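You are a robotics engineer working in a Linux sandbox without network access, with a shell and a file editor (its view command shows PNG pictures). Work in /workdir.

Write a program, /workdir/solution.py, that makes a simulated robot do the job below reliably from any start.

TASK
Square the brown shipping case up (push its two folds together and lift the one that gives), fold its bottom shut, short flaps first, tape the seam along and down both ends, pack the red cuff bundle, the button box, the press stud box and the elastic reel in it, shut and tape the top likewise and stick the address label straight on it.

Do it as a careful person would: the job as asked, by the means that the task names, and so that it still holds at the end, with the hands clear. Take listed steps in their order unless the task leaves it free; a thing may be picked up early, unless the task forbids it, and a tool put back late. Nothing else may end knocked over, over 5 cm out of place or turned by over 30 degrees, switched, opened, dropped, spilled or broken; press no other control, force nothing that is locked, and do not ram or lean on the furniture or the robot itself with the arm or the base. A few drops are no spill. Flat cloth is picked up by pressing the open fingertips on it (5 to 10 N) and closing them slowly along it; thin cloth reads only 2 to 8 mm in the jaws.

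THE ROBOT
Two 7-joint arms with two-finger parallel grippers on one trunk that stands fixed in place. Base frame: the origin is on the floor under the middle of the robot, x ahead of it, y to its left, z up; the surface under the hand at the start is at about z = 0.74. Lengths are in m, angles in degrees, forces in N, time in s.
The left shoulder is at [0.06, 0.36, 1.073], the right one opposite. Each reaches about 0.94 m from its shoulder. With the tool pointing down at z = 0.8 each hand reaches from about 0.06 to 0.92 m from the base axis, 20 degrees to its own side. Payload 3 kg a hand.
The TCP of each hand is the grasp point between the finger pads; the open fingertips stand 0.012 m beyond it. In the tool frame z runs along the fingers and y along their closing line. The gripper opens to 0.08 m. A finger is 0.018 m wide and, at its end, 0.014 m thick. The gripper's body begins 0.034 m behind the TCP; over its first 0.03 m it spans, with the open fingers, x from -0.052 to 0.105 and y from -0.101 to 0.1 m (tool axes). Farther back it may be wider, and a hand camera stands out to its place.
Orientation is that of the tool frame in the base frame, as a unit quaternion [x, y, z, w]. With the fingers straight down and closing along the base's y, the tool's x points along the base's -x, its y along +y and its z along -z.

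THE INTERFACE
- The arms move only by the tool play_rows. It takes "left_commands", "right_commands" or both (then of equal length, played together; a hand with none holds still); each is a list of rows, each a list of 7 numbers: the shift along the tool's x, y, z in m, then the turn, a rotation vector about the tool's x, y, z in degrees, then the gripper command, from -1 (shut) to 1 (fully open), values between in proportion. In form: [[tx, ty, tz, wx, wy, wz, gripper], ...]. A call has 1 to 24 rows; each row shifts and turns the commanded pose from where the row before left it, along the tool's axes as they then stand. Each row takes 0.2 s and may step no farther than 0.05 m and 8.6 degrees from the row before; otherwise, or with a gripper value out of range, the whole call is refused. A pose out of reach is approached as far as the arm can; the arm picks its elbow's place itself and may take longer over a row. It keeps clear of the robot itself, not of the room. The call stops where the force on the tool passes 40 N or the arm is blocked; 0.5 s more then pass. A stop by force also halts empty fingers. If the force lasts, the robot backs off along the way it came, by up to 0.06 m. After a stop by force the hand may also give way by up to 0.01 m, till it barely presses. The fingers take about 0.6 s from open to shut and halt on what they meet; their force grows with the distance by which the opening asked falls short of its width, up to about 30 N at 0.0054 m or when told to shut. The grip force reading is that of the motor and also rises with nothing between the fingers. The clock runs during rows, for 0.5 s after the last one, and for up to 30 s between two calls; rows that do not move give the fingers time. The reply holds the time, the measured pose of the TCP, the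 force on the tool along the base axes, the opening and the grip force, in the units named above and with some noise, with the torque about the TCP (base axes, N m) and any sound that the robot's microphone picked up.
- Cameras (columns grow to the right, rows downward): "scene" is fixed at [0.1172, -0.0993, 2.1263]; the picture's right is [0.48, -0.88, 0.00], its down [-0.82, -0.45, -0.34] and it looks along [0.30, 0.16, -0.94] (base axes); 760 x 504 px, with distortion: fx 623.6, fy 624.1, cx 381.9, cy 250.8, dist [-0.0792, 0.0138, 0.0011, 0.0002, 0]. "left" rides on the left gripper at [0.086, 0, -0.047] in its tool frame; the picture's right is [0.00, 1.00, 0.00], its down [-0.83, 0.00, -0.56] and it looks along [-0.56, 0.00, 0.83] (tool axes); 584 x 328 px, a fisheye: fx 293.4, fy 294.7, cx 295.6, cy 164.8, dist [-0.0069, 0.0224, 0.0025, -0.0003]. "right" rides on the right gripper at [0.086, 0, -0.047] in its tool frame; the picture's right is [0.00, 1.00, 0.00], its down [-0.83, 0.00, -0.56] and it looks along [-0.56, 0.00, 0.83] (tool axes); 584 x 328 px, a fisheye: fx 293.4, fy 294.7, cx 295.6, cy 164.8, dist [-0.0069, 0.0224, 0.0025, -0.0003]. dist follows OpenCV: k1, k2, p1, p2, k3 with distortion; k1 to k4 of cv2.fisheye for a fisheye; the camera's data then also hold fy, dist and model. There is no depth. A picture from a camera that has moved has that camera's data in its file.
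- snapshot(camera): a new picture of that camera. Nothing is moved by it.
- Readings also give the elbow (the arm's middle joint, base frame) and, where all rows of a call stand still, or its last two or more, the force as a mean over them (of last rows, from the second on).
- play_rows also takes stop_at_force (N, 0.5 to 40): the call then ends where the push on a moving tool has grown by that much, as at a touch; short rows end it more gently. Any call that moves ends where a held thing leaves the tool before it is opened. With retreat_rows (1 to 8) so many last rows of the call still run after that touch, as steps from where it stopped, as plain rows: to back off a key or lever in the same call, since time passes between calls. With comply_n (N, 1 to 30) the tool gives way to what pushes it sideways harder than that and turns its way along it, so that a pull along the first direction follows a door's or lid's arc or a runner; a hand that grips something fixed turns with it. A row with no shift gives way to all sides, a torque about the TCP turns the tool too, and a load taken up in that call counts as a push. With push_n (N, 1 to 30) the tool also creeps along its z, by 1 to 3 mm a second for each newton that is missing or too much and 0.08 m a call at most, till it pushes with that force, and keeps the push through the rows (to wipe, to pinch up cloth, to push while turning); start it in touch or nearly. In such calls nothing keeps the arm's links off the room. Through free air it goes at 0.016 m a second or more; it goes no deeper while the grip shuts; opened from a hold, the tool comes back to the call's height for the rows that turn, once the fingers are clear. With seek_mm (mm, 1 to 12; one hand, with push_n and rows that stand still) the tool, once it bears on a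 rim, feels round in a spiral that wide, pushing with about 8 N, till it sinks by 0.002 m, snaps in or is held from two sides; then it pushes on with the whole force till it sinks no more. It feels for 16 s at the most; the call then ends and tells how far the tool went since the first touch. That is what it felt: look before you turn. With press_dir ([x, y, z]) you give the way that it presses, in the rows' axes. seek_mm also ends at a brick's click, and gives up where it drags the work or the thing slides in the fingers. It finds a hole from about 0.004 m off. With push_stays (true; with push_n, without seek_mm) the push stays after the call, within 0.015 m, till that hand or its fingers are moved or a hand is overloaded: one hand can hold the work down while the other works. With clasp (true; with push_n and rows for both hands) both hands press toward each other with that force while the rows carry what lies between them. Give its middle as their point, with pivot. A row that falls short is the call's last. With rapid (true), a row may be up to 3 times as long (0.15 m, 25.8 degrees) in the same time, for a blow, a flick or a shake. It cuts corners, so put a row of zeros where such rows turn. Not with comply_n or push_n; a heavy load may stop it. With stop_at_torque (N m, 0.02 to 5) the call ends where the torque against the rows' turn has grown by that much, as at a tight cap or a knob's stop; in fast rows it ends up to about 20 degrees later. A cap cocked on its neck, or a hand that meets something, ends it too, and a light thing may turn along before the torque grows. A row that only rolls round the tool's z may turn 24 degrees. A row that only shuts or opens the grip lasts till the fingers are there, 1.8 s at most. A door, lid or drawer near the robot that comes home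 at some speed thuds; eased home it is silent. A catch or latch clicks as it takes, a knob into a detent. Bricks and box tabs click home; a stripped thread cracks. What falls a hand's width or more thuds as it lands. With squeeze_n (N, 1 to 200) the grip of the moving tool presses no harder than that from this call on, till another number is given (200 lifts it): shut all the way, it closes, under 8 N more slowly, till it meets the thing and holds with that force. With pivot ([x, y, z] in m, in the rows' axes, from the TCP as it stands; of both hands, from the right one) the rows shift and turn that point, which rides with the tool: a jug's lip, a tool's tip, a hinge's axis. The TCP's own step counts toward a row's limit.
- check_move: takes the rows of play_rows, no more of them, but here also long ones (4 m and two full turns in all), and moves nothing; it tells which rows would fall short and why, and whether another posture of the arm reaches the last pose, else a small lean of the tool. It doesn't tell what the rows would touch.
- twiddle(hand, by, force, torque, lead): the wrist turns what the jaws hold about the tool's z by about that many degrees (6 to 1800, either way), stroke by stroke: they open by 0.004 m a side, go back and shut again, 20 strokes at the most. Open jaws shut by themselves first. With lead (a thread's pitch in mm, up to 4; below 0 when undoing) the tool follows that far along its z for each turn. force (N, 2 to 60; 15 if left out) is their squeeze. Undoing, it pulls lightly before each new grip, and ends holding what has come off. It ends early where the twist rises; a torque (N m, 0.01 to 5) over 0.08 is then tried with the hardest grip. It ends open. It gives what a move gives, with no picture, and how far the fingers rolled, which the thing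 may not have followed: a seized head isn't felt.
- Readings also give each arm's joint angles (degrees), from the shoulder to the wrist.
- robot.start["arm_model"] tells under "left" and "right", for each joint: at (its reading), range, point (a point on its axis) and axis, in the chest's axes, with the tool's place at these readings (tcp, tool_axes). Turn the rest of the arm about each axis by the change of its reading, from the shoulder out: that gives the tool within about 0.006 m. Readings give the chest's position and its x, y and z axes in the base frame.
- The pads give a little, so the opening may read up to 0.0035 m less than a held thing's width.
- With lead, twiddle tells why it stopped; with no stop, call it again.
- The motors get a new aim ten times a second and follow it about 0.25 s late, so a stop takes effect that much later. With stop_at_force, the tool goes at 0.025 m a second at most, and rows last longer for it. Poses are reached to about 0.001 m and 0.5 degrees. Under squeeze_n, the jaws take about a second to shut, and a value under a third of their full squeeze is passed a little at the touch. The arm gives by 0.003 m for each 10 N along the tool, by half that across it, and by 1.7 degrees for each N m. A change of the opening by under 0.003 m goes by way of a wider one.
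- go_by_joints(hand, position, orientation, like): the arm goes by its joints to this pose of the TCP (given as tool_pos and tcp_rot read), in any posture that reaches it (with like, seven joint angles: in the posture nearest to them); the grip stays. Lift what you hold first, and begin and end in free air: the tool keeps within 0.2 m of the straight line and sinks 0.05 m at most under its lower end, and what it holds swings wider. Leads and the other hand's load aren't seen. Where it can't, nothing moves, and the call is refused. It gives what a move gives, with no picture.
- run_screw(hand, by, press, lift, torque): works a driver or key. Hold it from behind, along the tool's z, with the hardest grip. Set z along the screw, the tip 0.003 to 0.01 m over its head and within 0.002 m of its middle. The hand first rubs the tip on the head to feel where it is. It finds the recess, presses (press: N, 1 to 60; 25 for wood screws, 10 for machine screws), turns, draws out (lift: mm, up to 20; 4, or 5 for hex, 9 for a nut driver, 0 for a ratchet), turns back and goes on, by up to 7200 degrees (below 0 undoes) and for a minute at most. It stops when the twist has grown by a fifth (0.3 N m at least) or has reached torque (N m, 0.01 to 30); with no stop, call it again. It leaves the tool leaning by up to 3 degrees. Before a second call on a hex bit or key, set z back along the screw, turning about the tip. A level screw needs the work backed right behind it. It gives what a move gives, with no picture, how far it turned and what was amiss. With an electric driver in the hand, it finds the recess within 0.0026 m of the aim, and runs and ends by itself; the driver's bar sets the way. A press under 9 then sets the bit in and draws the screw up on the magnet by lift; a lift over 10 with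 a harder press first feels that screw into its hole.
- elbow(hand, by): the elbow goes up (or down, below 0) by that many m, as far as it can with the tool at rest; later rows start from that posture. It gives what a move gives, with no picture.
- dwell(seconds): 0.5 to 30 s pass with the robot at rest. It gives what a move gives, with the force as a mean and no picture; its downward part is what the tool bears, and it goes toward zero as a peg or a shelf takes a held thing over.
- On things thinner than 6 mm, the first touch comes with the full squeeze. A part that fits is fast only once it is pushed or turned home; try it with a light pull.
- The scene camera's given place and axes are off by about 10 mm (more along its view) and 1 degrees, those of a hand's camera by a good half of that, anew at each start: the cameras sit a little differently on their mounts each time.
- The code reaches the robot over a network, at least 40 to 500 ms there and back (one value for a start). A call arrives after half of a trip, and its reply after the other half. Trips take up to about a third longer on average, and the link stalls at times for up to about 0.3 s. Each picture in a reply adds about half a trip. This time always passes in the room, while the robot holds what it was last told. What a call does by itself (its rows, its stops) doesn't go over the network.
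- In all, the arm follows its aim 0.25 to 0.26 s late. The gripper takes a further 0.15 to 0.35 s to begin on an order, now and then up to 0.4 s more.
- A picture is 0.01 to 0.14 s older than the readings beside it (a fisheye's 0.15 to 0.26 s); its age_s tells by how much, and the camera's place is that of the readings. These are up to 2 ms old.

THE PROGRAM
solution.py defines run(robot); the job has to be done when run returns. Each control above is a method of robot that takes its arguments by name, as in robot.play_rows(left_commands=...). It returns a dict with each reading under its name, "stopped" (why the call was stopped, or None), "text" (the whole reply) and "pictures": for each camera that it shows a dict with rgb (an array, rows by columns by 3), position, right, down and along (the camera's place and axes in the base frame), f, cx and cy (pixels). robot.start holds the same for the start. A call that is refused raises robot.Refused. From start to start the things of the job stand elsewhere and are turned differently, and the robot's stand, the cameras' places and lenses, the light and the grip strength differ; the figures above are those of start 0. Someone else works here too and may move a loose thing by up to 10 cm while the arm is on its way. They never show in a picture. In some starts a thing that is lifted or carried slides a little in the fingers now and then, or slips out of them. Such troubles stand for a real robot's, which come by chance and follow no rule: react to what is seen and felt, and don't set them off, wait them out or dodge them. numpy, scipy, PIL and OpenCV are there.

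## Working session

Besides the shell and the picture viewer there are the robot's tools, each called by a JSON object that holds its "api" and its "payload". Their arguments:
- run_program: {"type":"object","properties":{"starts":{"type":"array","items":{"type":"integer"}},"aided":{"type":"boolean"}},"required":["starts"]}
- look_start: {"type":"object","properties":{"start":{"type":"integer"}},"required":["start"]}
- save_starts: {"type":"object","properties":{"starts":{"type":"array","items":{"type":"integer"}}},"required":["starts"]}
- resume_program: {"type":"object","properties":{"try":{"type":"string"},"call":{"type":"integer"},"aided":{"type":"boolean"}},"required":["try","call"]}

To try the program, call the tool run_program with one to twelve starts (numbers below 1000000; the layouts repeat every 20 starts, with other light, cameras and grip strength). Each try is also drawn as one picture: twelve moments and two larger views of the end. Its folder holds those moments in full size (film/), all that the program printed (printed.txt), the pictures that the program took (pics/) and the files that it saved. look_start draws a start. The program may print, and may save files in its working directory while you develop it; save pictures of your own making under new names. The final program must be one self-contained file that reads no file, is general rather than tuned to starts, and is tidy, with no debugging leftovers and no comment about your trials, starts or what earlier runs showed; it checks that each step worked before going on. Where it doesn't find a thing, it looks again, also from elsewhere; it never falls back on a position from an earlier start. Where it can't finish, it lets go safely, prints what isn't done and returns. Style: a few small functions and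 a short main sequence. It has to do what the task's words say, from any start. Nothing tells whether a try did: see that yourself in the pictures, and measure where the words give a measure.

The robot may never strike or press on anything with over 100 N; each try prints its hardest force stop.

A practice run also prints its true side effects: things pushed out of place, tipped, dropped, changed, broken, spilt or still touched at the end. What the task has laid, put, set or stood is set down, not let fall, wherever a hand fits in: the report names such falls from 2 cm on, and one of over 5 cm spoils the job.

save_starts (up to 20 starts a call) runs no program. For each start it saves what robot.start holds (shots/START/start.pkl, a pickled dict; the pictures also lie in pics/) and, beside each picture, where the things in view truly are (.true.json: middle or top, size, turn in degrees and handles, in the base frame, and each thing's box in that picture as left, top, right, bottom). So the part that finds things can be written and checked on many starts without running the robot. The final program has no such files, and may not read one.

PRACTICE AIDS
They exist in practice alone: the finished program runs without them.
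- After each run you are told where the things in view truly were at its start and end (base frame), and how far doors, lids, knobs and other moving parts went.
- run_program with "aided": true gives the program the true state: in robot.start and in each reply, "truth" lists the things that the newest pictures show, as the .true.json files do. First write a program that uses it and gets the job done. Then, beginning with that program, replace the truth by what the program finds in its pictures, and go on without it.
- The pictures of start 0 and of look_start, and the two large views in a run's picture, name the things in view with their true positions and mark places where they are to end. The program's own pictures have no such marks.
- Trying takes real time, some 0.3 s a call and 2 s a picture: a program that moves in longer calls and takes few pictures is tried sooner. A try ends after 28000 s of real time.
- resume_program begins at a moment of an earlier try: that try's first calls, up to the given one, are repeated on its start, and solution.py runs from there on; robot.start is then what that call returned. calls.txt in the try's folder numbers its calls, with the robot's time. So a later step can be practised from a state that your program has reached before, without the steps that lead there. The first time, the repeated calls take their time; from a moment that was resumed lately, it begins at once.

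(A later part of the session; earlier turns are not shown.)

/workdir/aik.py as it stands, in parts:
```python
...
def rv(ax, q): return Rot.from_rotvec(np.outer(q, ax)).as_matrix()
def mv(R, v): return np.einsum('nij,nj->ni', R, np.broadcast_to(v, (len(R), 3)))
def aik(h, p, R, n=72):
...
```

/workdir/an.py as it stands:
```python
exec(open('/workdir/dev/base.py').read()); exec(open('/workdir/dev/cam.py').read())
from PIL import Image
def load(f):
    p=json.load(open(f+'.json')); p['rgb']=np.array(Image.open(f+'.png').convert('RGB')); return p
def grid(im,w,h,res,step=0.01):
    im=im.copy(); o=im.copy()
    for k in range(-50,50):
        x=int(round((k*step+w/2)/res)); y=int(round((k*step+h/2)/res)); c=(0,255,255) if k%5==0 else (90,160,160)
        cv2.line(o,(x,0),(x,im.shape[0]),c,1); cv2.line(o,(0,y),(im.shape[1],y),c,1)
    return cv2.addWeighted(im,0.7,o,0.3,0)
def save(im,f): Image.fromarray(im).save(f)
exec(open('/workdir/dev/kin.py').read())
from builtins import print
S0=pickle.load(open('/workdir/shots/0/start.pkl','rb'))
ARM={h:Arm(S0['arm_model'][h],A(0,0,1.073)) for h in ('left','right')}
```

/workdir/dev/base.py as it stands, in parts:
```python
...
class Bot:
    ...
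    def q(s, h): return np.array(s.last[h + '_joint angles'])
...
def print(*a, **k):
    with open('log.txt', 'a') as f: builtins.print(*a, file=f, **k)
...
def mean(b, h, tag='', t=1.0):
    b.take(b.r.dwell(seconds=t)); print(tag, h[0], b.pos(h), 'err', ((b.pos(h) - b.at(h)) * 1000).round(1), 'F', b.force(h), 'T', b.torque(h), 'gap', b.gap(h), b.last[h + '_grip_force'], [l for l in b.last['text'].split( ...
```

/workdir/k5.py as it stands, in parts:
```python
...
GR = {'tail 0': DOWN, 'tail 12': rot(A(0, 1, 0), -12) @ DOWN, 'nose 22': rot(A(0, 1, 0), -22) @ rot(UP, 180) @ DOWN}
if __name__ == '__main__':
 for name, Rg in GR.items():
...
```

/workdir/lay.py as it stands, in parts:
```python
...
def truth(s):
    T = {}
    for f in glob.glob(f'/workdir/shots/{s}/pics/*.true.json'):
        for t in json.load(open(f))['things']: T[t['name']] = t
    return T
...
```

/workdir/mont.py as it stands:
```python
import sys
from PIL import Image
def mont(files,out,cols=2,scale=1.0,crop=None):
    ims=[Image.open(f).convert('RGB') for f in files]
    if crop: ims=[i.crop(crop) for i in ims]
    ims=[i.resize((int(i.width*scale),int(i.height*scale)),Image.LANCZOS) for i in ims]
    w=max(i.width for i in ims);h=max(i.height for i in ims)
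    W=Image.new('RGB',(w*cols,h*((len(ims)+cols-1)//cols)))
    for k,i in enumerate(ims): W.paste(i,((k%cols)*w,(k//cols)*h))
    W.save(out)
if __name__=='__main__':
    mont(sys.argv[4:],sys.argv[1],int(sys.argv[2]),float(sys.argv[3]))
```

```bash
cd /workdir; python3 - <<'E'
import json,pickle,glob
import numpy as np
for s in range(20):
    S=pickle.load(open(f'shots/{s}/start.pkl','rb'))
    T={}
    for f in glob.glob(f'shots/{s}/pics/*.true.json'):
        j=json.load(open(f)); j=j['things'] if isinstance(j,dict) and 'things' in j else j
        for t in j: T[t['name']]=t
    if s==0: print(S.keys()); print([ (k,list(v.keys())) for k,v in T.items()][:3]); print(list(T))
    o=f"{s:2d} ch{np.round(S['chest position'],3)}"
    for n,k in (('case','brown shipping case'),('gun','red tape gun'),('tray','grey trims tray'),('feed','label feeder'),('leaf','shipping case leaflet')):
        t=T.get(k); o+=f" {n} "+(f"{t['centre'][0]:.2f},{t['centre'][1]:.2f},{t['yaw']:.0f}" if t else '-')
    print(o, np.round(S['left_tool_pos'],2), np.round(S['right_tool_pos'],2))
E
```

```text
dict_keys(['stopped', 'text', 't', 'left_tool_pos', 'left_tcp_rot', 'left_force', 'left_ft_torque', 'left_finger_gap', 'left_grip_force', 'left_joint angles', 'left_elbow', 'right_tool_pos', 'right_tcp_rot', 'right_force', 'right_ft_torque', 'right_finger_gap', 'right_grip_force', 'right_joint angles', 'right_elbow', 'chest position', 'chest axes', 'pictures', 'arm_model'])
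[('brown shipping case', ['name', 'centre', 'size', 'yaw', 'tilt', 'foot_top_z', 'box']), ('red cuff bundle', ['name', 'centre', 'size', 'yaw', 'tilt', 'foot_top_z', 'box']), ('brown shipping case inside', ['name', 'top', 'size', 'yaw'])]
['brown shipping case', 'red cuff bundle', 'brown shipping case inside', 'button box', 'press stud box', 'elastic reel', 'address label', 'grey trims tray', 'brown shipping case back top flap', 'label feeder', 'brown shipping case back wall', 'brown shipping case back bottom flap', 'brown shipping case front top flap', 'brown shipping case left top flap', 'brown shipping case left wall', 'shipping case leaflet']
 0 ch[0.    0.    1.073] case 0.53,0.01,-86 gun - tray 0.56,0.35,-175 feed 0.78,-0.30,-90 leaf 0.86,0.07,-90 [0.57 0.37 0.99] [ 0.66 -0.19  1.07]
 1 ch[-0.    -0.     1.073] case 0.53,0.01,-76 gun - tray 0.59,0.32,-174 feed - leaf - [0.45 0.29 1.08] [ 0.48 -0.07  0.99]
 2 ch[0.    0.    1.073] case 0.45,0.09,-54 gun - tray 0.55,0.40,71 feed 0.73,-0.15,-55 leaf - [0.52 0.45 1.  ] [ 0.57 -0.03  1.06]
 3 ch[-0.     0.     1.073] case 0.51,-0.09,-72 gun 0.59,-0.44,9 tray 0.63,0.33,-164 feed - leaf - [0.61 0.3  1.01] [ 0.61 -0.24  1.02]
 4 ch[-0.     0.     1.073] case 0.56,-0.03,-106 gun - tray 0.58,0.29,154 feed 0.74,-0.26,-69 leaf - [0.51 0.29 1.02] [ 0.59 -0.19  1.06]
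 5 ch[ 0.    -0.     1.073] case 0.46,-0.06,-95 gun 0.54,-0.40,-6 tray 0.45,0.25,-6 feed 0.77,-0.20,-90 leaf 0.77,0.16,-82 [0.6  0.29 0.98] [ 0.67 -0.15  1.02]
 6 ch[-0.    -0.     1.073] case 0.48,0.12,-92 gun - tray 0.55,0.41,-55 feed - leaf - [0.51 0.44 0.98] [ 0.58 -0.    1.  ]
 7 ch[0.    0.    1.073] case 0.50,-0.18,-78 gun - tray 0.55,0.11,-103 feed - leaf - [0.61 0.2  1.07] [ 0.42 -0.31  1.07]
 8 ch[0.    0.    1.073] case 0.58,0.06,-65 gun - tray 0.62,0.46,47 feed - leaf - [0.5  0.39 1.07] [ 0.48 -0.06  1.02]
 9 ch[0.    0.    1.073] case 0.59,0.20,-87 gun - tray 0.49,0.48,110 feed - leaf - [0.4  0.52 1.05] [0.54 0.03 1.  ]
10 ch[-0.    -0.     1.073] case 0.43,-0.05,-67 gun - tray 0.45,0.28,-116 feed 0.73,-0.32,-95 leaf 0.82,0.04,-100 [0.47 0.29 1.07] [ 0.61 -0.15  1.04]
11 ch[ 0.    -0.     1.073] case 0.57,-0.06,-104 gun - tray 0.58,0.26,-39 feed 0.83,-0.30,-85 leaf - [0.49 0.31 1.08] [ 0.65 -0.18  1.03]
12 ch[0.    0.    1.073] case 0.56,0.01,-53 gun - tray 0.60,0.45,-81 feed - leaf - [0.52 0.46 1.08] [ 0.56 -0.03  1.03]
13 ch[ 0.    -0.     1.073] case 0.60,-0.00,-72 gun 0.68,-0.35,9 tray 0.64,0.27,-97 feed - leaf - [0.48 0.29 1.08] [ 0.61 -0.19  1.04]
14 ch[ 0.    -0.     1.073] case 0.49,0.07,-50 gun 0.53,-0.34,-11 tray 0.51,0.40,78 feed 0.81,-0.26,-119 leaf 0.88,0.07,-85 [0.52 0.45 1.01] [ 0.66 -0.13  1.06]
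15 ch[-0.    -0.     1.073] case 0.52,0.04,-101 gun - tray 0.59,0.45,73 feed - leaf - [0.39 0.35 1.03] [ 0.41 -0.05  1.06]
16 ch[-0.    -0.     1.073] case 0.52,0.17,-93 gun 0.56,-0.31,-5 tray 0.54,0.44,-94 feed - leaf - [0.38 0.45 1.06] [ 0.56 -0.03  1.04]
17 ch[ 0.    -0.     1.073] case 0.41,0.01,-87 gun - tray 0.45,0.35,-13 feed - leaf - [0.45 0.4  0.99] [ 0.41 -0.05  1.06]
18 ch[0.    0.    1.073] case 0.51,-0.11,-73 gun - tray 0.65,0.20,-6 feed - leaf 0.92,0.07,-89 [0.6  0.21 1.01] [ 0.46 -0.25  1.08]
19 ch[-0.    -0.     1.073] case 0.70,-0.04,-88 gun - tray 0.70,0.32,77 feed - leaf - [0.55 0.29 1.02] [ 0.52 -0.11  1.08]
```

```bash
cd /workdir; python3 mont.py v/a.png 4 0.8 $(for s in 20 21 22 23; do ls runs/038_start$s/pics/*.png | head -8; done | head -32) ; ls runs/038_start20/pics; cat dev/e19.py; python3 -c "
import pickle
for s in range(20,28):
    T=pickle.load(open(f'/workdir/runs/038_start{s}/truth.pkl','rb'))
    print(s,*[f\"{n.split()[-1]} {T[n]['centre'][:2]} {T[n]['yaw']:.0f}\" for n in ('brown shipping case', 'red tape gun', 'label feeder', 'grey trims tray', 'shipping case leaflet') if n in T])
"
```

```text
000_left.json
000_left.png
000_right.json
000_right.png
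000_scene.json
000_scene.png
003_left.json
003_left.png
004_right.json
004_right.png
008_left.json
008_left.png
009_right.json
009_right.png
013_left.json
013_left.png
014_right.json
014_right.png
015_scene.json
015_scene.png
def run(robot):
    b = Bot(robot); b.grip = dict(right=1, left=1); still = [[0] * 6 + [1]] * 2
    def view(c, az, tilt):
        k = rot(UP, az) @ A(1, 0, 0); R = leaning(-k, tilt - 34)
        return A(*c) - R @ A(.086, 0, -.047), R
    def shoot():
        b.take(robot.play_rows(left_commands=still, right_commands=still)); b.snap('left'); b.snap('right')
    for x, y, z, az, tilt in ((.38, .22, 1.27, 180, 20), (.55, .40, 1.25, 90, 25), (.74, .22, 1.25, 10, 15)):
        b.path(left=[view((x, y, z), az, tilt)], right=[view((x, -y, z), -az, tilt)], v=.05, w=8.5); b.show(q=True); shoot()
    b.snap('scene')
    pickle.dump(b.truth, open('truth.pkl', 'wb'))
20 case [0.533, 0.014] -86 gun [0.548, -0.464] 0 feeder [0.777, -0.3] -90 tray [0.558, 0.346] -175 leaflet [0.857, 0.07] -90
21 case [0.525, 0.005] -76 gun [0.569, -0.436] 22 feeder [0.819, -0.23] -77 tray [0.593, 0.315] -174 leaflet [0.88, 0.097] -93
22 case [0.454, 0.087] -54 gun [0.528, -0.354] 5 feeder [0.734, -0.15] -55 tray [0.549, 0.402] 71 leaflet [0.854, 0.179] -81
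23 case [0.508, -0.087] -72 gun [0.591, -0.441] 9 feeder [0.879, -0.256] -96 tray [0.627, 0.327] -163 leaflet [0.906, 0.083] -90
24 case [0.559, -0.027] -106 gun [0.512, -0.457] -1 feeder [0.74, -0.26] -69 tray [0.581, 0.289] 154 leaflet [0.871, 0.061] -84
25 case [0.459, -0.061] -95 gun [0.535, -0.403] -6 feeder [0.77, -0.197] -90 tray [0.452, 0.254] -6 leaflet [0.774, 0.165] -82
26 case [0.48, 0.116] -92 gun [0.557, -0.389] 23 feeder [0.833, -0.215] -89 tray [0.553, 0.414] -55 leaflet [0.881, 0.095] -95
27 case [0.504, -0.179] -78 gun [0.607, -0.558] 12 feeder [0.813, -0.353] -97 tray [0.554, 0.106] -103
```

View /workdir/v/a.png

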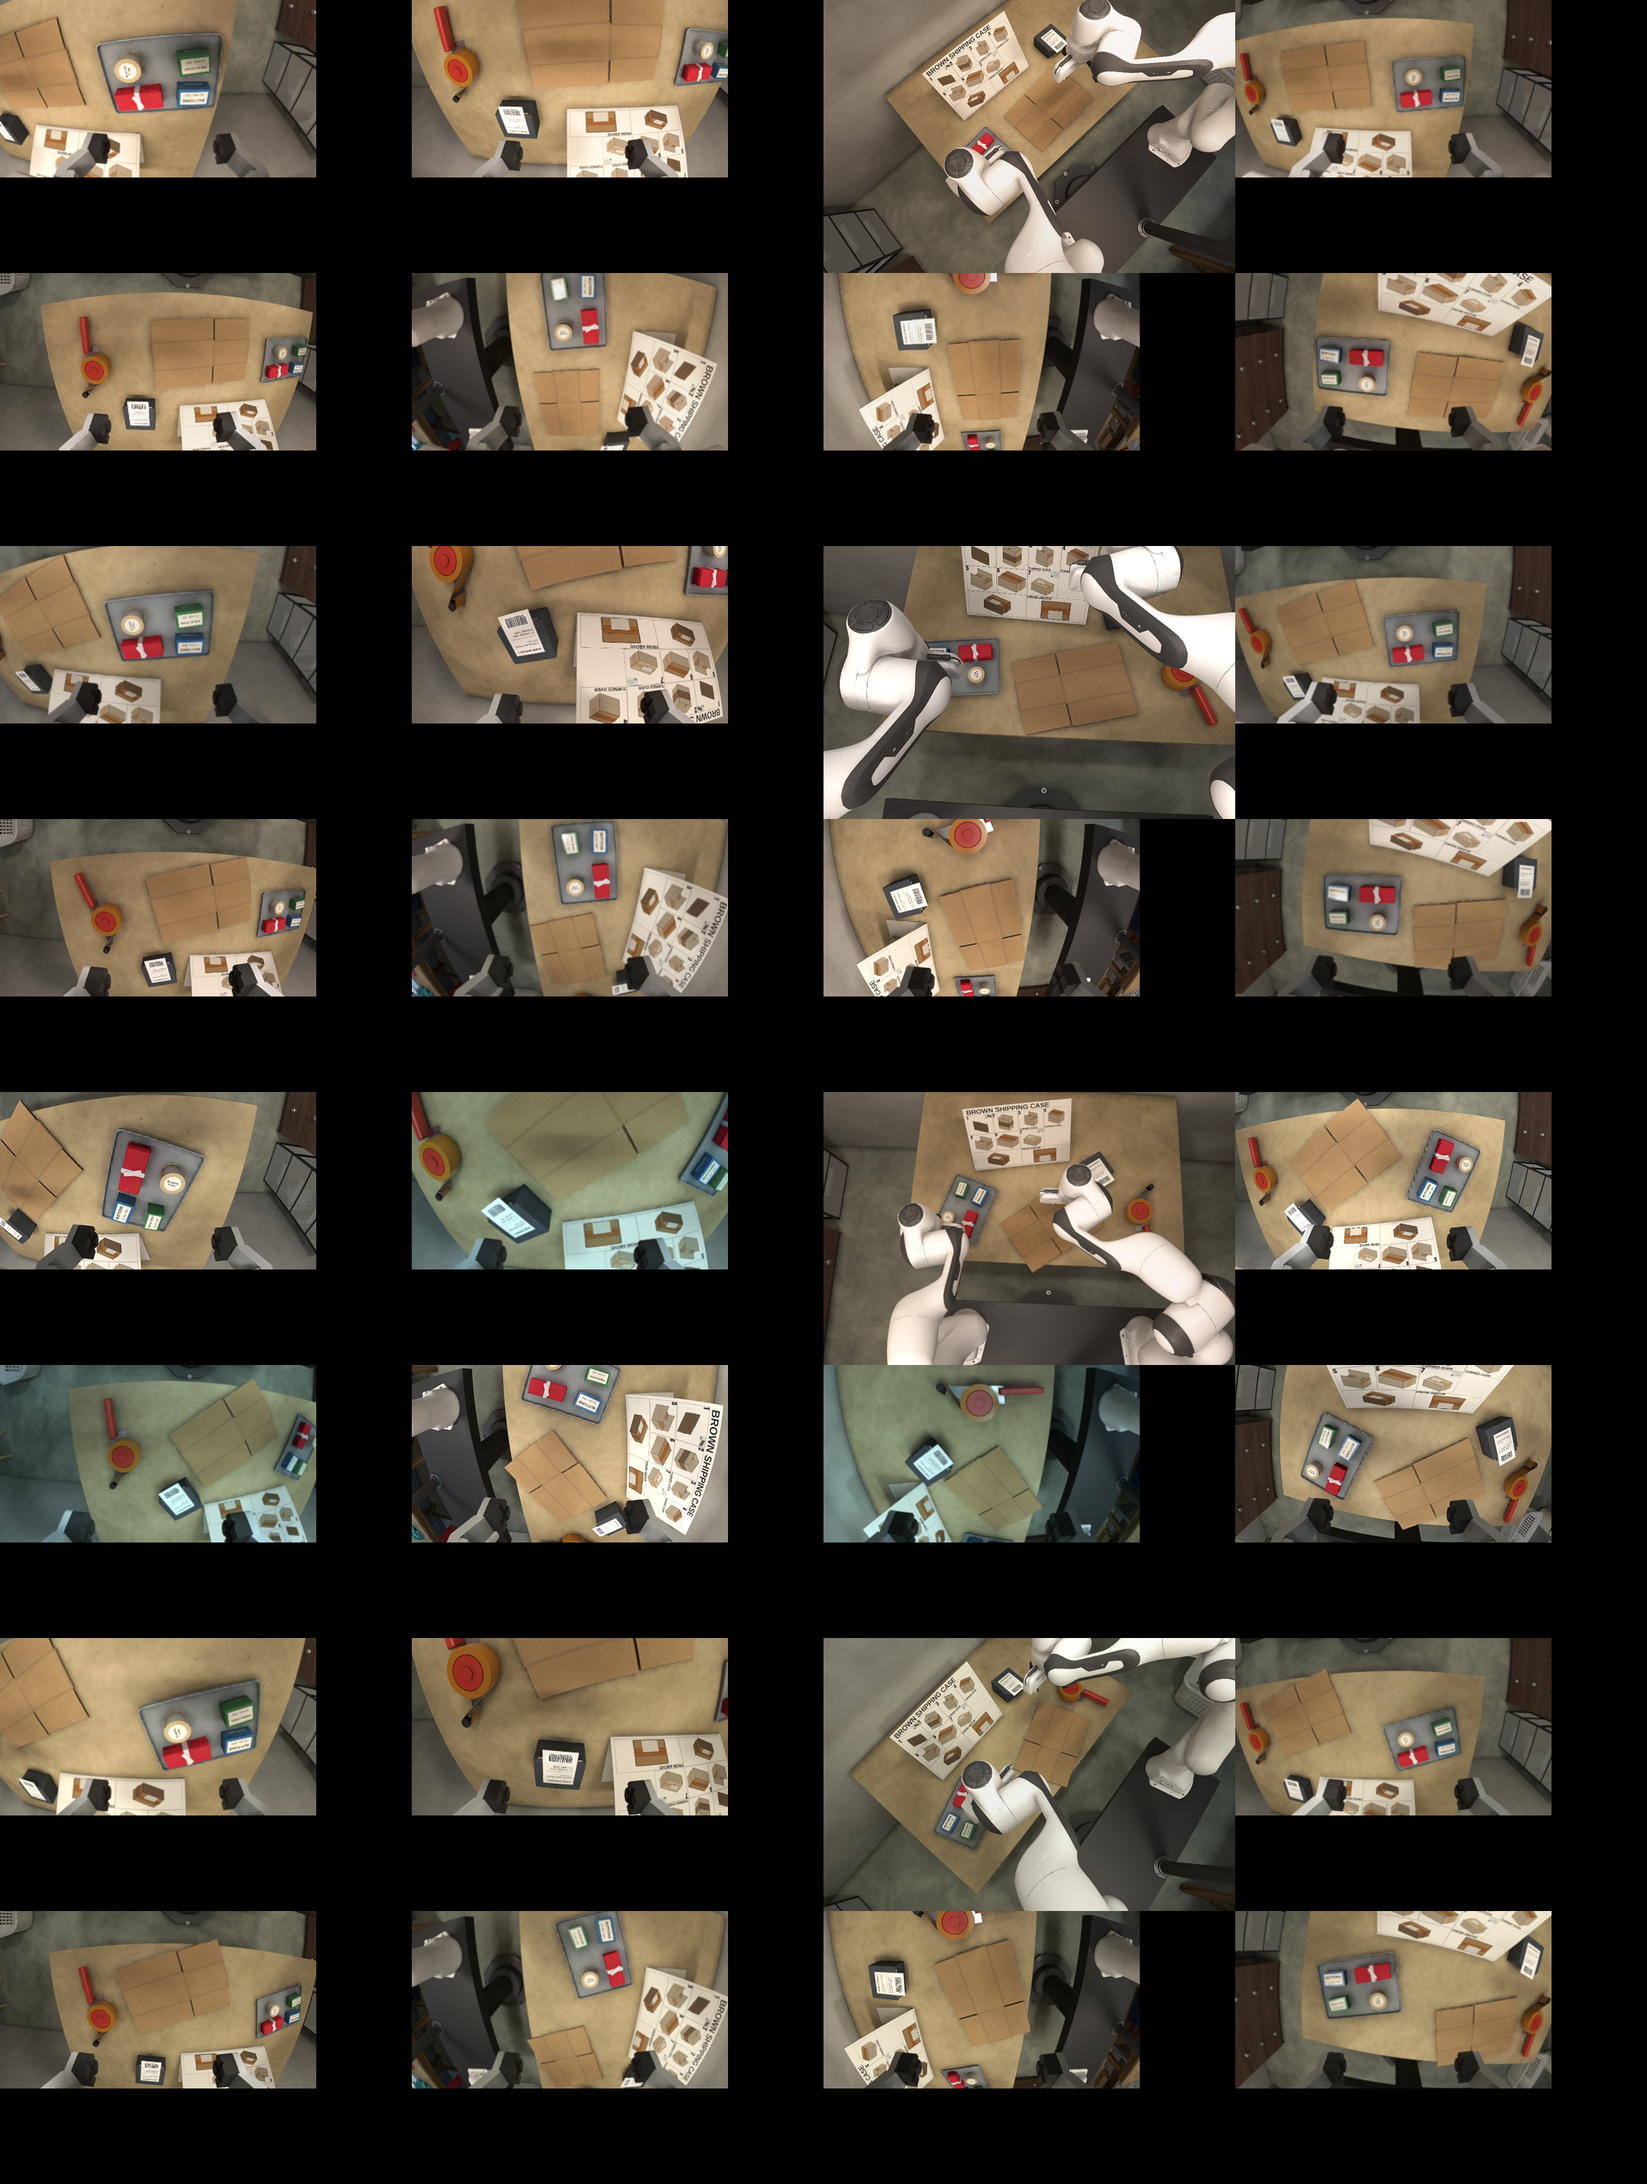

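```bash
cd /workdir; mkdir -p src; cat runs/038_start20/pics/003_left.json; echo; cat > src/a_geo.py <<'E'
"""Squares up, tapes, packs and labels the shipping case with two arms."""
import cv2
import numpy as np
from scipy.optimize import least_squares
from scipy.spatial.transform import Rotation

HANDS = ('left', 'right')
X, Y, UP = np.eye(3)
TABLE = .74


class Trouble(Exception):
    """A step did not work."""


def check(good, what):
    if not good:
        raise Trouble(what)


# ---------------------------------------------------------------- geometry (a pose is a 4 x 4 matrix)

def vec(*v):
    return np.array(v, float)


def sind(a):
    return np.sin(np.radians(a))


def cosd(a):
    return np.cos(np.radians(a))


def shift(*v):
    T = np.eye(4)
    T[:3, 3] = np.ravel(v)
    return T


def turn(axis, degrees):
    T = np.eye(4)
    T[:3, :3] = Rotation.from_rotvec(axis * np.radians(degrees)).as_matrix()
    return T


def spot(x, y, yaw):
    """The frame of a thing that stands on the table."""
    return shift(x, y, TABLE) @ turn(UP, yaw)


def yaw_of(T):
    return np.degrees(np.arctan2(T[1, 0], T[0, 0]))


def put(T, points):
    return np.asarray(points) @ T[:3, :3].T + T[:3, 3]


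def inv(T):
    return np.linalg.inv(T)


def apart(a, b):
    """Distance and angle between two poses."""
    return np.linalg.norm(a[:3, 3] - b[:3, 3]), np.degrees(Rotation.from_matrix(a[:3, :3].T @ b[:3, :3]).magnitude())


def blend(a, b, n):
    """n even steps from pose a to pose b."""
    axis = Rotation.from_matrix(a[:3, :3].T @ b[:3, :3]).as_rotvec(degrees=True)
    return [shift((b[:3, 3] - a[:3, 3]) * k / n) @ a @ turn(axis, k / n) for k in range(1, n + 1)]


def count(a, b, step, swivel):
    distance, angle = apart(a, b)
    return max(1, int(np.ceil(max(distance / step, angle / swivel) - 1e-6)))


def lifted(T, height):
    return shift(0, 0, height) @ T
E
cat > t_cal.py <<'E'
exec(open('src/a_geo.py').read())
import json,glob,pickle,time
from PIL import Image
np.set_printoptions(precision=4,suppress=True,linewidth=160)
def load(f):
    p=json.load(open(f+'.json')); p['rgb']=np.array(Image.open(f+'.png').convert('RGB')); return p
class View:
    def __init__(s, pic, hand):
        s.hand, s.rgb = hand, pic['rgb']
        s.given = np.eye(4); s.given[:3] = np.c_[pic['right'], pic['down'], pic['along'], pic['position']]
        s.K = np.array([[pic['f'], 0, pic['cx']], [0, pic['fy'], pic['cy']], [0, 0, 1]]); s.dist = np.array(pic['dist'], float)
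        s.pose = s.given
    def project(s, P):
        c = (P - s.pose[:3, 3]) @ s.pose[:3, :3]
        r = np.hypot(c[..., 0], c[..., 1]) + 1e-9; t = np.arctan2(r, c[..., 2])
        return c[..., :2] * (t * np.polyval([*s.dist[::-1], 1], t * t) / r)[..., None] * s.K.diagonal()[:2] + s.K[:2, 2]
    def rays(s, uv):
        n = cv2.fisheye.undistortPoints(np.reshape(uv, (-1, 1, 2)).astype(float), s.K, s.dist)[:, 0]
        n = np.c_[n, np.ones(len(n))]; return n / np.linalg.norm(n, axis=1, keepdims=True)
def wobble(x):
    return shift(x[:3]) @ turn(x[3:], 1)
def features(v):
    res = .0012
    gy, gx = np.mgrid[-.75:.75:res, .2:1.1:res]; P = np.dstack([gx, gy, gx * 0 + TABLE]); uv = v.project(P).astype(np.float32)
    g = cv2.createCLAHE(3, (4, 4)).apply(cv2.cvtColor(v.rgb, cv2.COLOR_RGB2GRAY))
    top = cv2.remap(g, uv, None, cv2.INTER_CUBIC)
    mask = cv2.remap(cv2.erode(np.full(g.shape, 255, np.uint8), np.ones((9, 9)), borderValue=0), uv, None, cv2.INTER_NEAREST)
    k, d = cv2.SIFT_create(1500, contrastThreshold=.02, enable_precise_upscale=True).detectAndCompute(top, mask)
    p = np.array([q.pt for q in k]); P = np.c_[.2 + p[:, 0] * res, -.75 + p[:, 1] * res, p[:, 0] * 0 + TABLE]
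    r = put(inv(v.pose), P); return r / np.linalg.norm(r, axis=1, keepdims=True), d
def meet(Ta, ra, Tb, rb):
    a, b = np.einsum('nij,nj->ni', Ta[:, :3, :3], ra), np.einsum('nij,nj->ni', Tb[:, :3, :3], rb)
    n = np.cross(a, b); s = np.linalg.norm(n, axis=1); w = Tb[:, :3, 3] - Ta[:, :3, 3]
    la = (np.cross(w, b) * n).sum(1) / s ** 2; lb = (np.cross(w, a) * n).sum(1) / s ** 2
    return (w * n).sum(1) / s / np.hypot(la, lb), Ta[:, :3, 3] + a * la[:, None], s
def calibrate(views, plane=True):
    F = [features(v) for v in views]; M = []
    for i in range(len(views)):
        for j in range(i):
            for m, n in cv2.BFMatcher().knnMatch(F[i][1], F[j][1], k=2):
                if m.distance < .8 * n.distance: M.append([i, j, *F[i][0][m.queryIdx], *F[j][0][m.trainIdx]])
    M = np.array(M); G = np.array([v.given for v in views]); side = np.array([HANDS.index(v.hand) for v in views])
    def miss(x, M):
        T = G @ np.array([wobble(x[:6]), wobble(x[6:])])[side]
        return meet(T[M[:, 0].astype(int)], M[:, 2:5], T[M[:, 1].astype(int)], M[:, 5:])
    x = np.zeros(12); prior = np.tile([.006] * 3 + [.6] * 3, 2)
    for gate in (.03, .008, .004):
        e, P, s = miss(x, M); K = M[(abs(e) < gate) & (s > .15) & (abs(P[:, 2] - TABLE - .1) < .15)]
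        x = least_squares(lambda x: np.r_[miss(x, K)[0] / (gate / 4), x / prior], x, x_scale=prior, loss='soft_l1').x
    e, P, s = miss(x, K)
    return x, e, P
if __name__=='__main__':
  for s in range(20,28):
    V=[View(load(f[:-4]), 'left' if 'left' in f else 'right') for f in sorted(glob.glob(f'runs/038_start{s}/pics/*.png')) if 'scene' not in f]
    T=pickle.load(open(f'runs/038_start{s}/truth.pkl','rb'))
    t=time.time(); x,e,P=calibrate(V)
    L=T['address label']; q=put(inv(spot(*L['centre'][:2],L['yaw'])),P); m=(abs(q[:,0])<.035)&(abs(q[:,1])<.05)&(abs(q[:,2]-.075)<.015)
    h=np.histogram(P[:,2]-TABLE,np.arange(-.006,.016,.002))[0]
    print(s,len(e),f'{e.std()*293:.2f}px',(x*np.tile([1000]*3+[1]*3,2)).round(1),'label z',m.sum(),np.median(q[m,2]).round(4),h,f'{time.time()-t:.0f}s')
E
python3 t_cal.py
```

```text
{"position": [0.3806, 0.2206, 1.2725], "right": [-0.0015, 1.0, 0.0015], "down": [0.9389, 0.0008, 0.3444], "along": [0.3444, 0.0018, -0.9389], "f": 293.4, "cx": 295.6, "cy": 164.8, "fy": 294.7, "dist": [-0.0069, 0.0224, 0.0025, -0.0003], "model": "fisheye", "age_s": 0.202}
20 639 0.44px [ -0.1  -0.6 -13.9  -0.5  -0.2  -0.1  -0.6  -4.2 -14.6  -0.3   0.1   0.5] label z 32 0.0764 [ 7 12 52 69 16 11 10 25 29 62] 4s
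21 641 0.45px [ 3.9  0.  -4.5 -0.4 -0.6 -0.1 -5.9 -0.7  1.1  0.4 -0.   0.3] label z 90 0.08 [ 1  2  9 12 30 56 14 13 17 21] 3s
22 459 0.45px [ 3.2  2.4 -1.1 -0.   0.4 -0.3  4.  -0.6 11.7 -0.1 -0.6  0.3] label z 76 0.0753 [ 2  6 24 14  6  8 10 19 48 31] 3s
23 656 0.44px [-3.4 -2.8 -6.3 -0.1  0.1 -0.   3.  -1.1 -0.7 -0.2  0.3 -0. ] label z 54 0.0793 [  0   5   2  19 120  61  20  13  20  20] 3s
24 614 0.46px [ 2.4 -2.8 -3.5  0.2  0.4  0.4  2.   6.3 -6.9 -0.4 -0.2 -0.3] label z 49 0.0769 [ 3 10 37 17 17  6 15 15 45 35] 4s
25 559 0.43px [-2.   0.6  0.9  0.6 -0.1  0.2  1.5  1.  -7.1 -0.1  0.2 -0.4] label z 84 0.0784 [ 3  2  4 23 27 10  6  7 12 31] 4s
26 543 0.39px [  1.    4.   -6.5  -0.2  -0.1   0.2  -2.1   3.1 -10.3  -0.1   0.5   0.1] label z 65 0.0813 [ 0  1  4  0  5 37 38  8  3  2] 3s
27 872 0.40px [ 0.3 -1.4  2.3  0.2  0.   0.4  3.1  3.  -8.   0.  -0.2 -0.2] label z 73 0.0787 [  1   2   9  19 141  66  26  10  21  30] 3s
```

```bash
cd /workdir; cat > t_col.py <<'E'
exec(open('t_cal.py').read().split("if __name__")[0])
import lay
print(sorted({(n, t['centre'][2]) for s in range(20) for n,t in lay.truth(s).items() if n in ('brown shipping case','address label','red tape gun','elastic reel')}))
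exec(open('t_cal.py').read().split("if __name__")[0])
def top(v, z=0, res=.002):
    gx, gy = np.mgrid[1.05:.2:-res, .7:-.7:-res]; uv = v.project(np.dstack([gx, gy, gx * 0 + TABLE+z])).astype(np.float32)
    return cv2.remap(v.rgb, uv, None, cv2.INTER_LINEAR)
rows=[]
for s in range(20,28):
    T=pickle.load(open(f'runs/038_start{s}/truth.pkl','rb'))
    for h,f in (('left','003'),('right','004')):
        v=View(load(f'runs/038_start{s}/pics/{f}_{h}'),h)
        L=np.log(cv2.GaussianBlur(v.rgb.astype(np.float32),(0,0),.8)+3); C=np.dstack([L[...,0]-L[...,1],L[...,2]-L[...,1],L[...,1]])
        gx,gy=np.mgrid[.55:.72:.01,-.6:.6:.01]; uv=v.project(np.dstack([gx,gy,gx*0+TABLE])).astype(np.float32); S=cv2.remap(C,uv,None,cv2.INTER_LINEAR,borderValue=(9,9,9)).reshape(-1,3); S=S[S[:,0]<5]
        m=np.median(S,0)
        for k in range(8): m=S[np.hypot(*(S-m)[:,:2].T)<.035].mean(0)
        def at(n,pts):
            t=T[n]; P=put(spot(*t['centre'][:2],t['yaw']),np.array(pts,float)); uv=v.project(P)[None].astype(np.float32)
            return np.median(cv2.remap(C,uv,None,cv2.INTER_LINEAR,borderValue=(np.nan,)*3)[0]-m,0).round(2)
        g=lambda a,b,z:[(x*a,y*b,z) for x in (-1,-.5,.5,1) for y in (-1,0,1)]
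        print(s,h[0],m.round(2),'case',at('brown shipping case',g(.08,.09,.01)),*(['cuff',at('red cuff bundle',g(.035,.012,.04)),'tray',at('grey trims tray',g(.005,.005,.004)),'reel',at('elastic reel',g(.012,.012,.048))] if h=='left' else ['roll',at('red tape gun',[(.032+.046*cosd(a),.005+.046*sind(a),.053) for a in range(0,360,30)]),'handle',at('red tape gun',[(x,-.017,.046) for x in (-.13,-.1,-.07)]),'label',at('address label',g(.04,.025,.075))]))
        if s in(22,26):
            vis=np.clip(128+(C-m)*vec(600,300,0),0,255).astype(np.uint8)[...,[0,2,1]]; v.rgb=vis; rows.append(top(v))
Image.fromarray(np.vstack([np.hstack(rows[:2]),np.hstack(rows[2:])])).save('v/a.png')
print({k:T[k] for k in ('red tape gun','address label','label feeder','shipping case leaflet','grey trims tray','red cuff bundle','button box','press stud box','elastic reel') if k in T})
E
python3 t_col.py
```

```text
[('address label', 0.815), ('brown shipping case', 0.742), ('elastic reel', 0.766), ('red tape gun', 0.769)]
20 l [ 0.18 -0.33  4.95] case [ 0.09 -0.09 -0.13] cuff [ 0.19  0.31 -0.45] tray [-0.13  0.26 -0.18] reel [-0.1   0.2   0.28]
20 r [ 0.18 -0.32  5.01] case [ 0.09 -0.08 -0.16] roll [ 0.32 -0.42 -0.41] handle [ 0.86  0.1  -0.97] label [-0.16  0.3   0.37]
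21 l [ 0.15 -0.3   4.81] case [ 0.09 -0.07 -0.03] cuff [ 0.19  0.31 -0.2 ] tray [-0.14  0.28 -0.  ] reel [-0.11  0.21  0.54]
21 r [ 0.18 -0.31  4.85] case [ 0.09 -0.07 -0.05] roll [ 0.33 -0.36 -0.49] handle [ 0.97  0.14 -1.03] label [-0.13  0.26  0.56]
22 l [ 0.14 -0.29  5.08] case [ 0.1  -0.07 -0.12] cuff [ 0.06  0.29 -0.53] tray [-0.13  0.27 -0.19] reel [-0.08  0.19  0.27]
22 r [-0.07 -0.23  4.9 ] case [ 0.1  -0.07 -0.1 ] roll [ 0.34 -0.61 -0.4 ] handle [ 0.82  0.18 -0.85] label [-0.12  0.26  0.42]
23 l [ 0.14 -0.33  4.91] case [ 0.1  -0.08 -0.2 ] cuff [ 0.29  0.33 -0.4 ] tray [-0.15  0.28  0.02] reel [-0.1   0.22  0.49]
23 r [ 0.15 -0.33  4.9 ] case [ 0.1  -0.07 -0.13] roll [ 0.33 -0.68 -0.39] handle [ 0.81  0.16 -0.81] label [-0.11  0.25  0.41]
24 l [ 0.12 -0.26  4.87] case [ 0.09 -0.07 -0.12] cuff [-0.09  0.28 -0.35] tray [-0.15  0.29 -0.04] reel [-0.08  0.19  0.33]
24 r [ 0.13 -0.26  4.81] case [ 0.1  -0.07 -0.1 ] roll [ 0.33 -0.32 -0.43] handle [ 0.82  0.07 -0.97] label [-0.12  0.25  0.54]
25 l [ 0.12 -0.3   4.97] case [ 0.1  -0.08 -0.06] cuff [-0.1   0.28 -0.13] tray [-0.13  0.28  0.07] reel [-0.08  0.19  0.31]
25 r [ 0.14 -0.31  4.89] case [ 0.1  -0.08 -0.15] roll [ 0.33 -0.67 -0.43] handle [ 0.78  0.18 -0.87] label [-0.11  0.26  0.53]
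26 l [ 0.15 -0.34  4.99] case [ 0.1  -0.08 -0.09] cuff [-0.02  0.28 -0.49] tray [-0.13  0.25 -0.3 ] reel [-0.07  0.19  0.22]
26 r [ 0.2  -0.37  4.99] case [ 0.09 -0.08 -0.07] roll [ 0.32 -0.62 -0.37] handle [ 0.94  0.12 -1.09] label [-0.14  0.27  0.24]
27 l [ 0.13 -0.29  5.05] case [ 0.11 -0.09 -0.27] cuff [-0.05  0.27 -0.18] tray [-0.14  0.27 -0.02] reel [-0.1   0.21  0.32]
27 r [ 0.07 -0.25  5.09] case [ 0.1  -0.08 -0.26] roll [ 0.32 -0.45 -0.37] handle [ 0.53  0.01 -0.7 ] label [-0.13  0.26  0.05]
{'red tape gun': {'name': 'red tape gun', 'centre': [0.607, -0.558, 0.769], 'size': [0.307, 0.125, 0.058], 'yaw': 12.0, 'tilt': 0, 'foot_top_z': [0.74, 0.798], 'handles': [[0.519, -0.594, 0.769]]}, 'address label': {'name': 'address label', 'centre': [0.788, -0.35, 0.815], 'size': [0.076, 0.114, 0.0], 'yaw': -97.0, 'tilt': 0, 'foot_top_z': [0.814, 0.816]}, 'label feeder': {'name': 'label feeder', 'centre': [0.813, -0.353, 0.777], 'size': [0.12, 0.118, 0.075], 'yaw': -97.0, 'tilt': 0, 'foot_top_z': [0.74, 0.815]}, 'grey trims tray': {'name': 'grey trims tray', 'centre': [0.554, 0.106, 0.748], 'size': [0.2, 0.27, 0.016], 'yaw': -103.0, 'tilt': 0, 'foot_top_z': [0.74, 0.756]}, 'red cuff bundle': {'name': 'red cuff bundle', 'centre': [0.62, 0.134, 0.762], 'size': [0.05, 0.112, 0.036], 'yaw': -101.0, 'tilt': 0, 'foot_top_z': [0.744, 0.78]}, 'button box': {'name': 'button box', 'centre': [0.495, 0.162, 0.762], 'size': [0.075, 0.048, 0.036], 'yaw': -17.0, 'tilt': 0, 'foot_top_z': [0.744, 0.78]}, 'press stud box': {'name': 'press stud box', 'centre': [0.476, 0.08, 0.764], 'size': [0.066, 0.044, 0.04], 'yaw': -9.0, 'tilt': 0, 'foot_top_z': [0.744, 0.784]}, 'elastic reel': {'name': 'elastic reel', 'centre': [0.607, 0.048, 0.766], 'size': [0.053, 0.053, 0.044], 'yaw': -103.0, 'tilt': 0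, 'foot_top_z': [0.744, 0.788]}}
```

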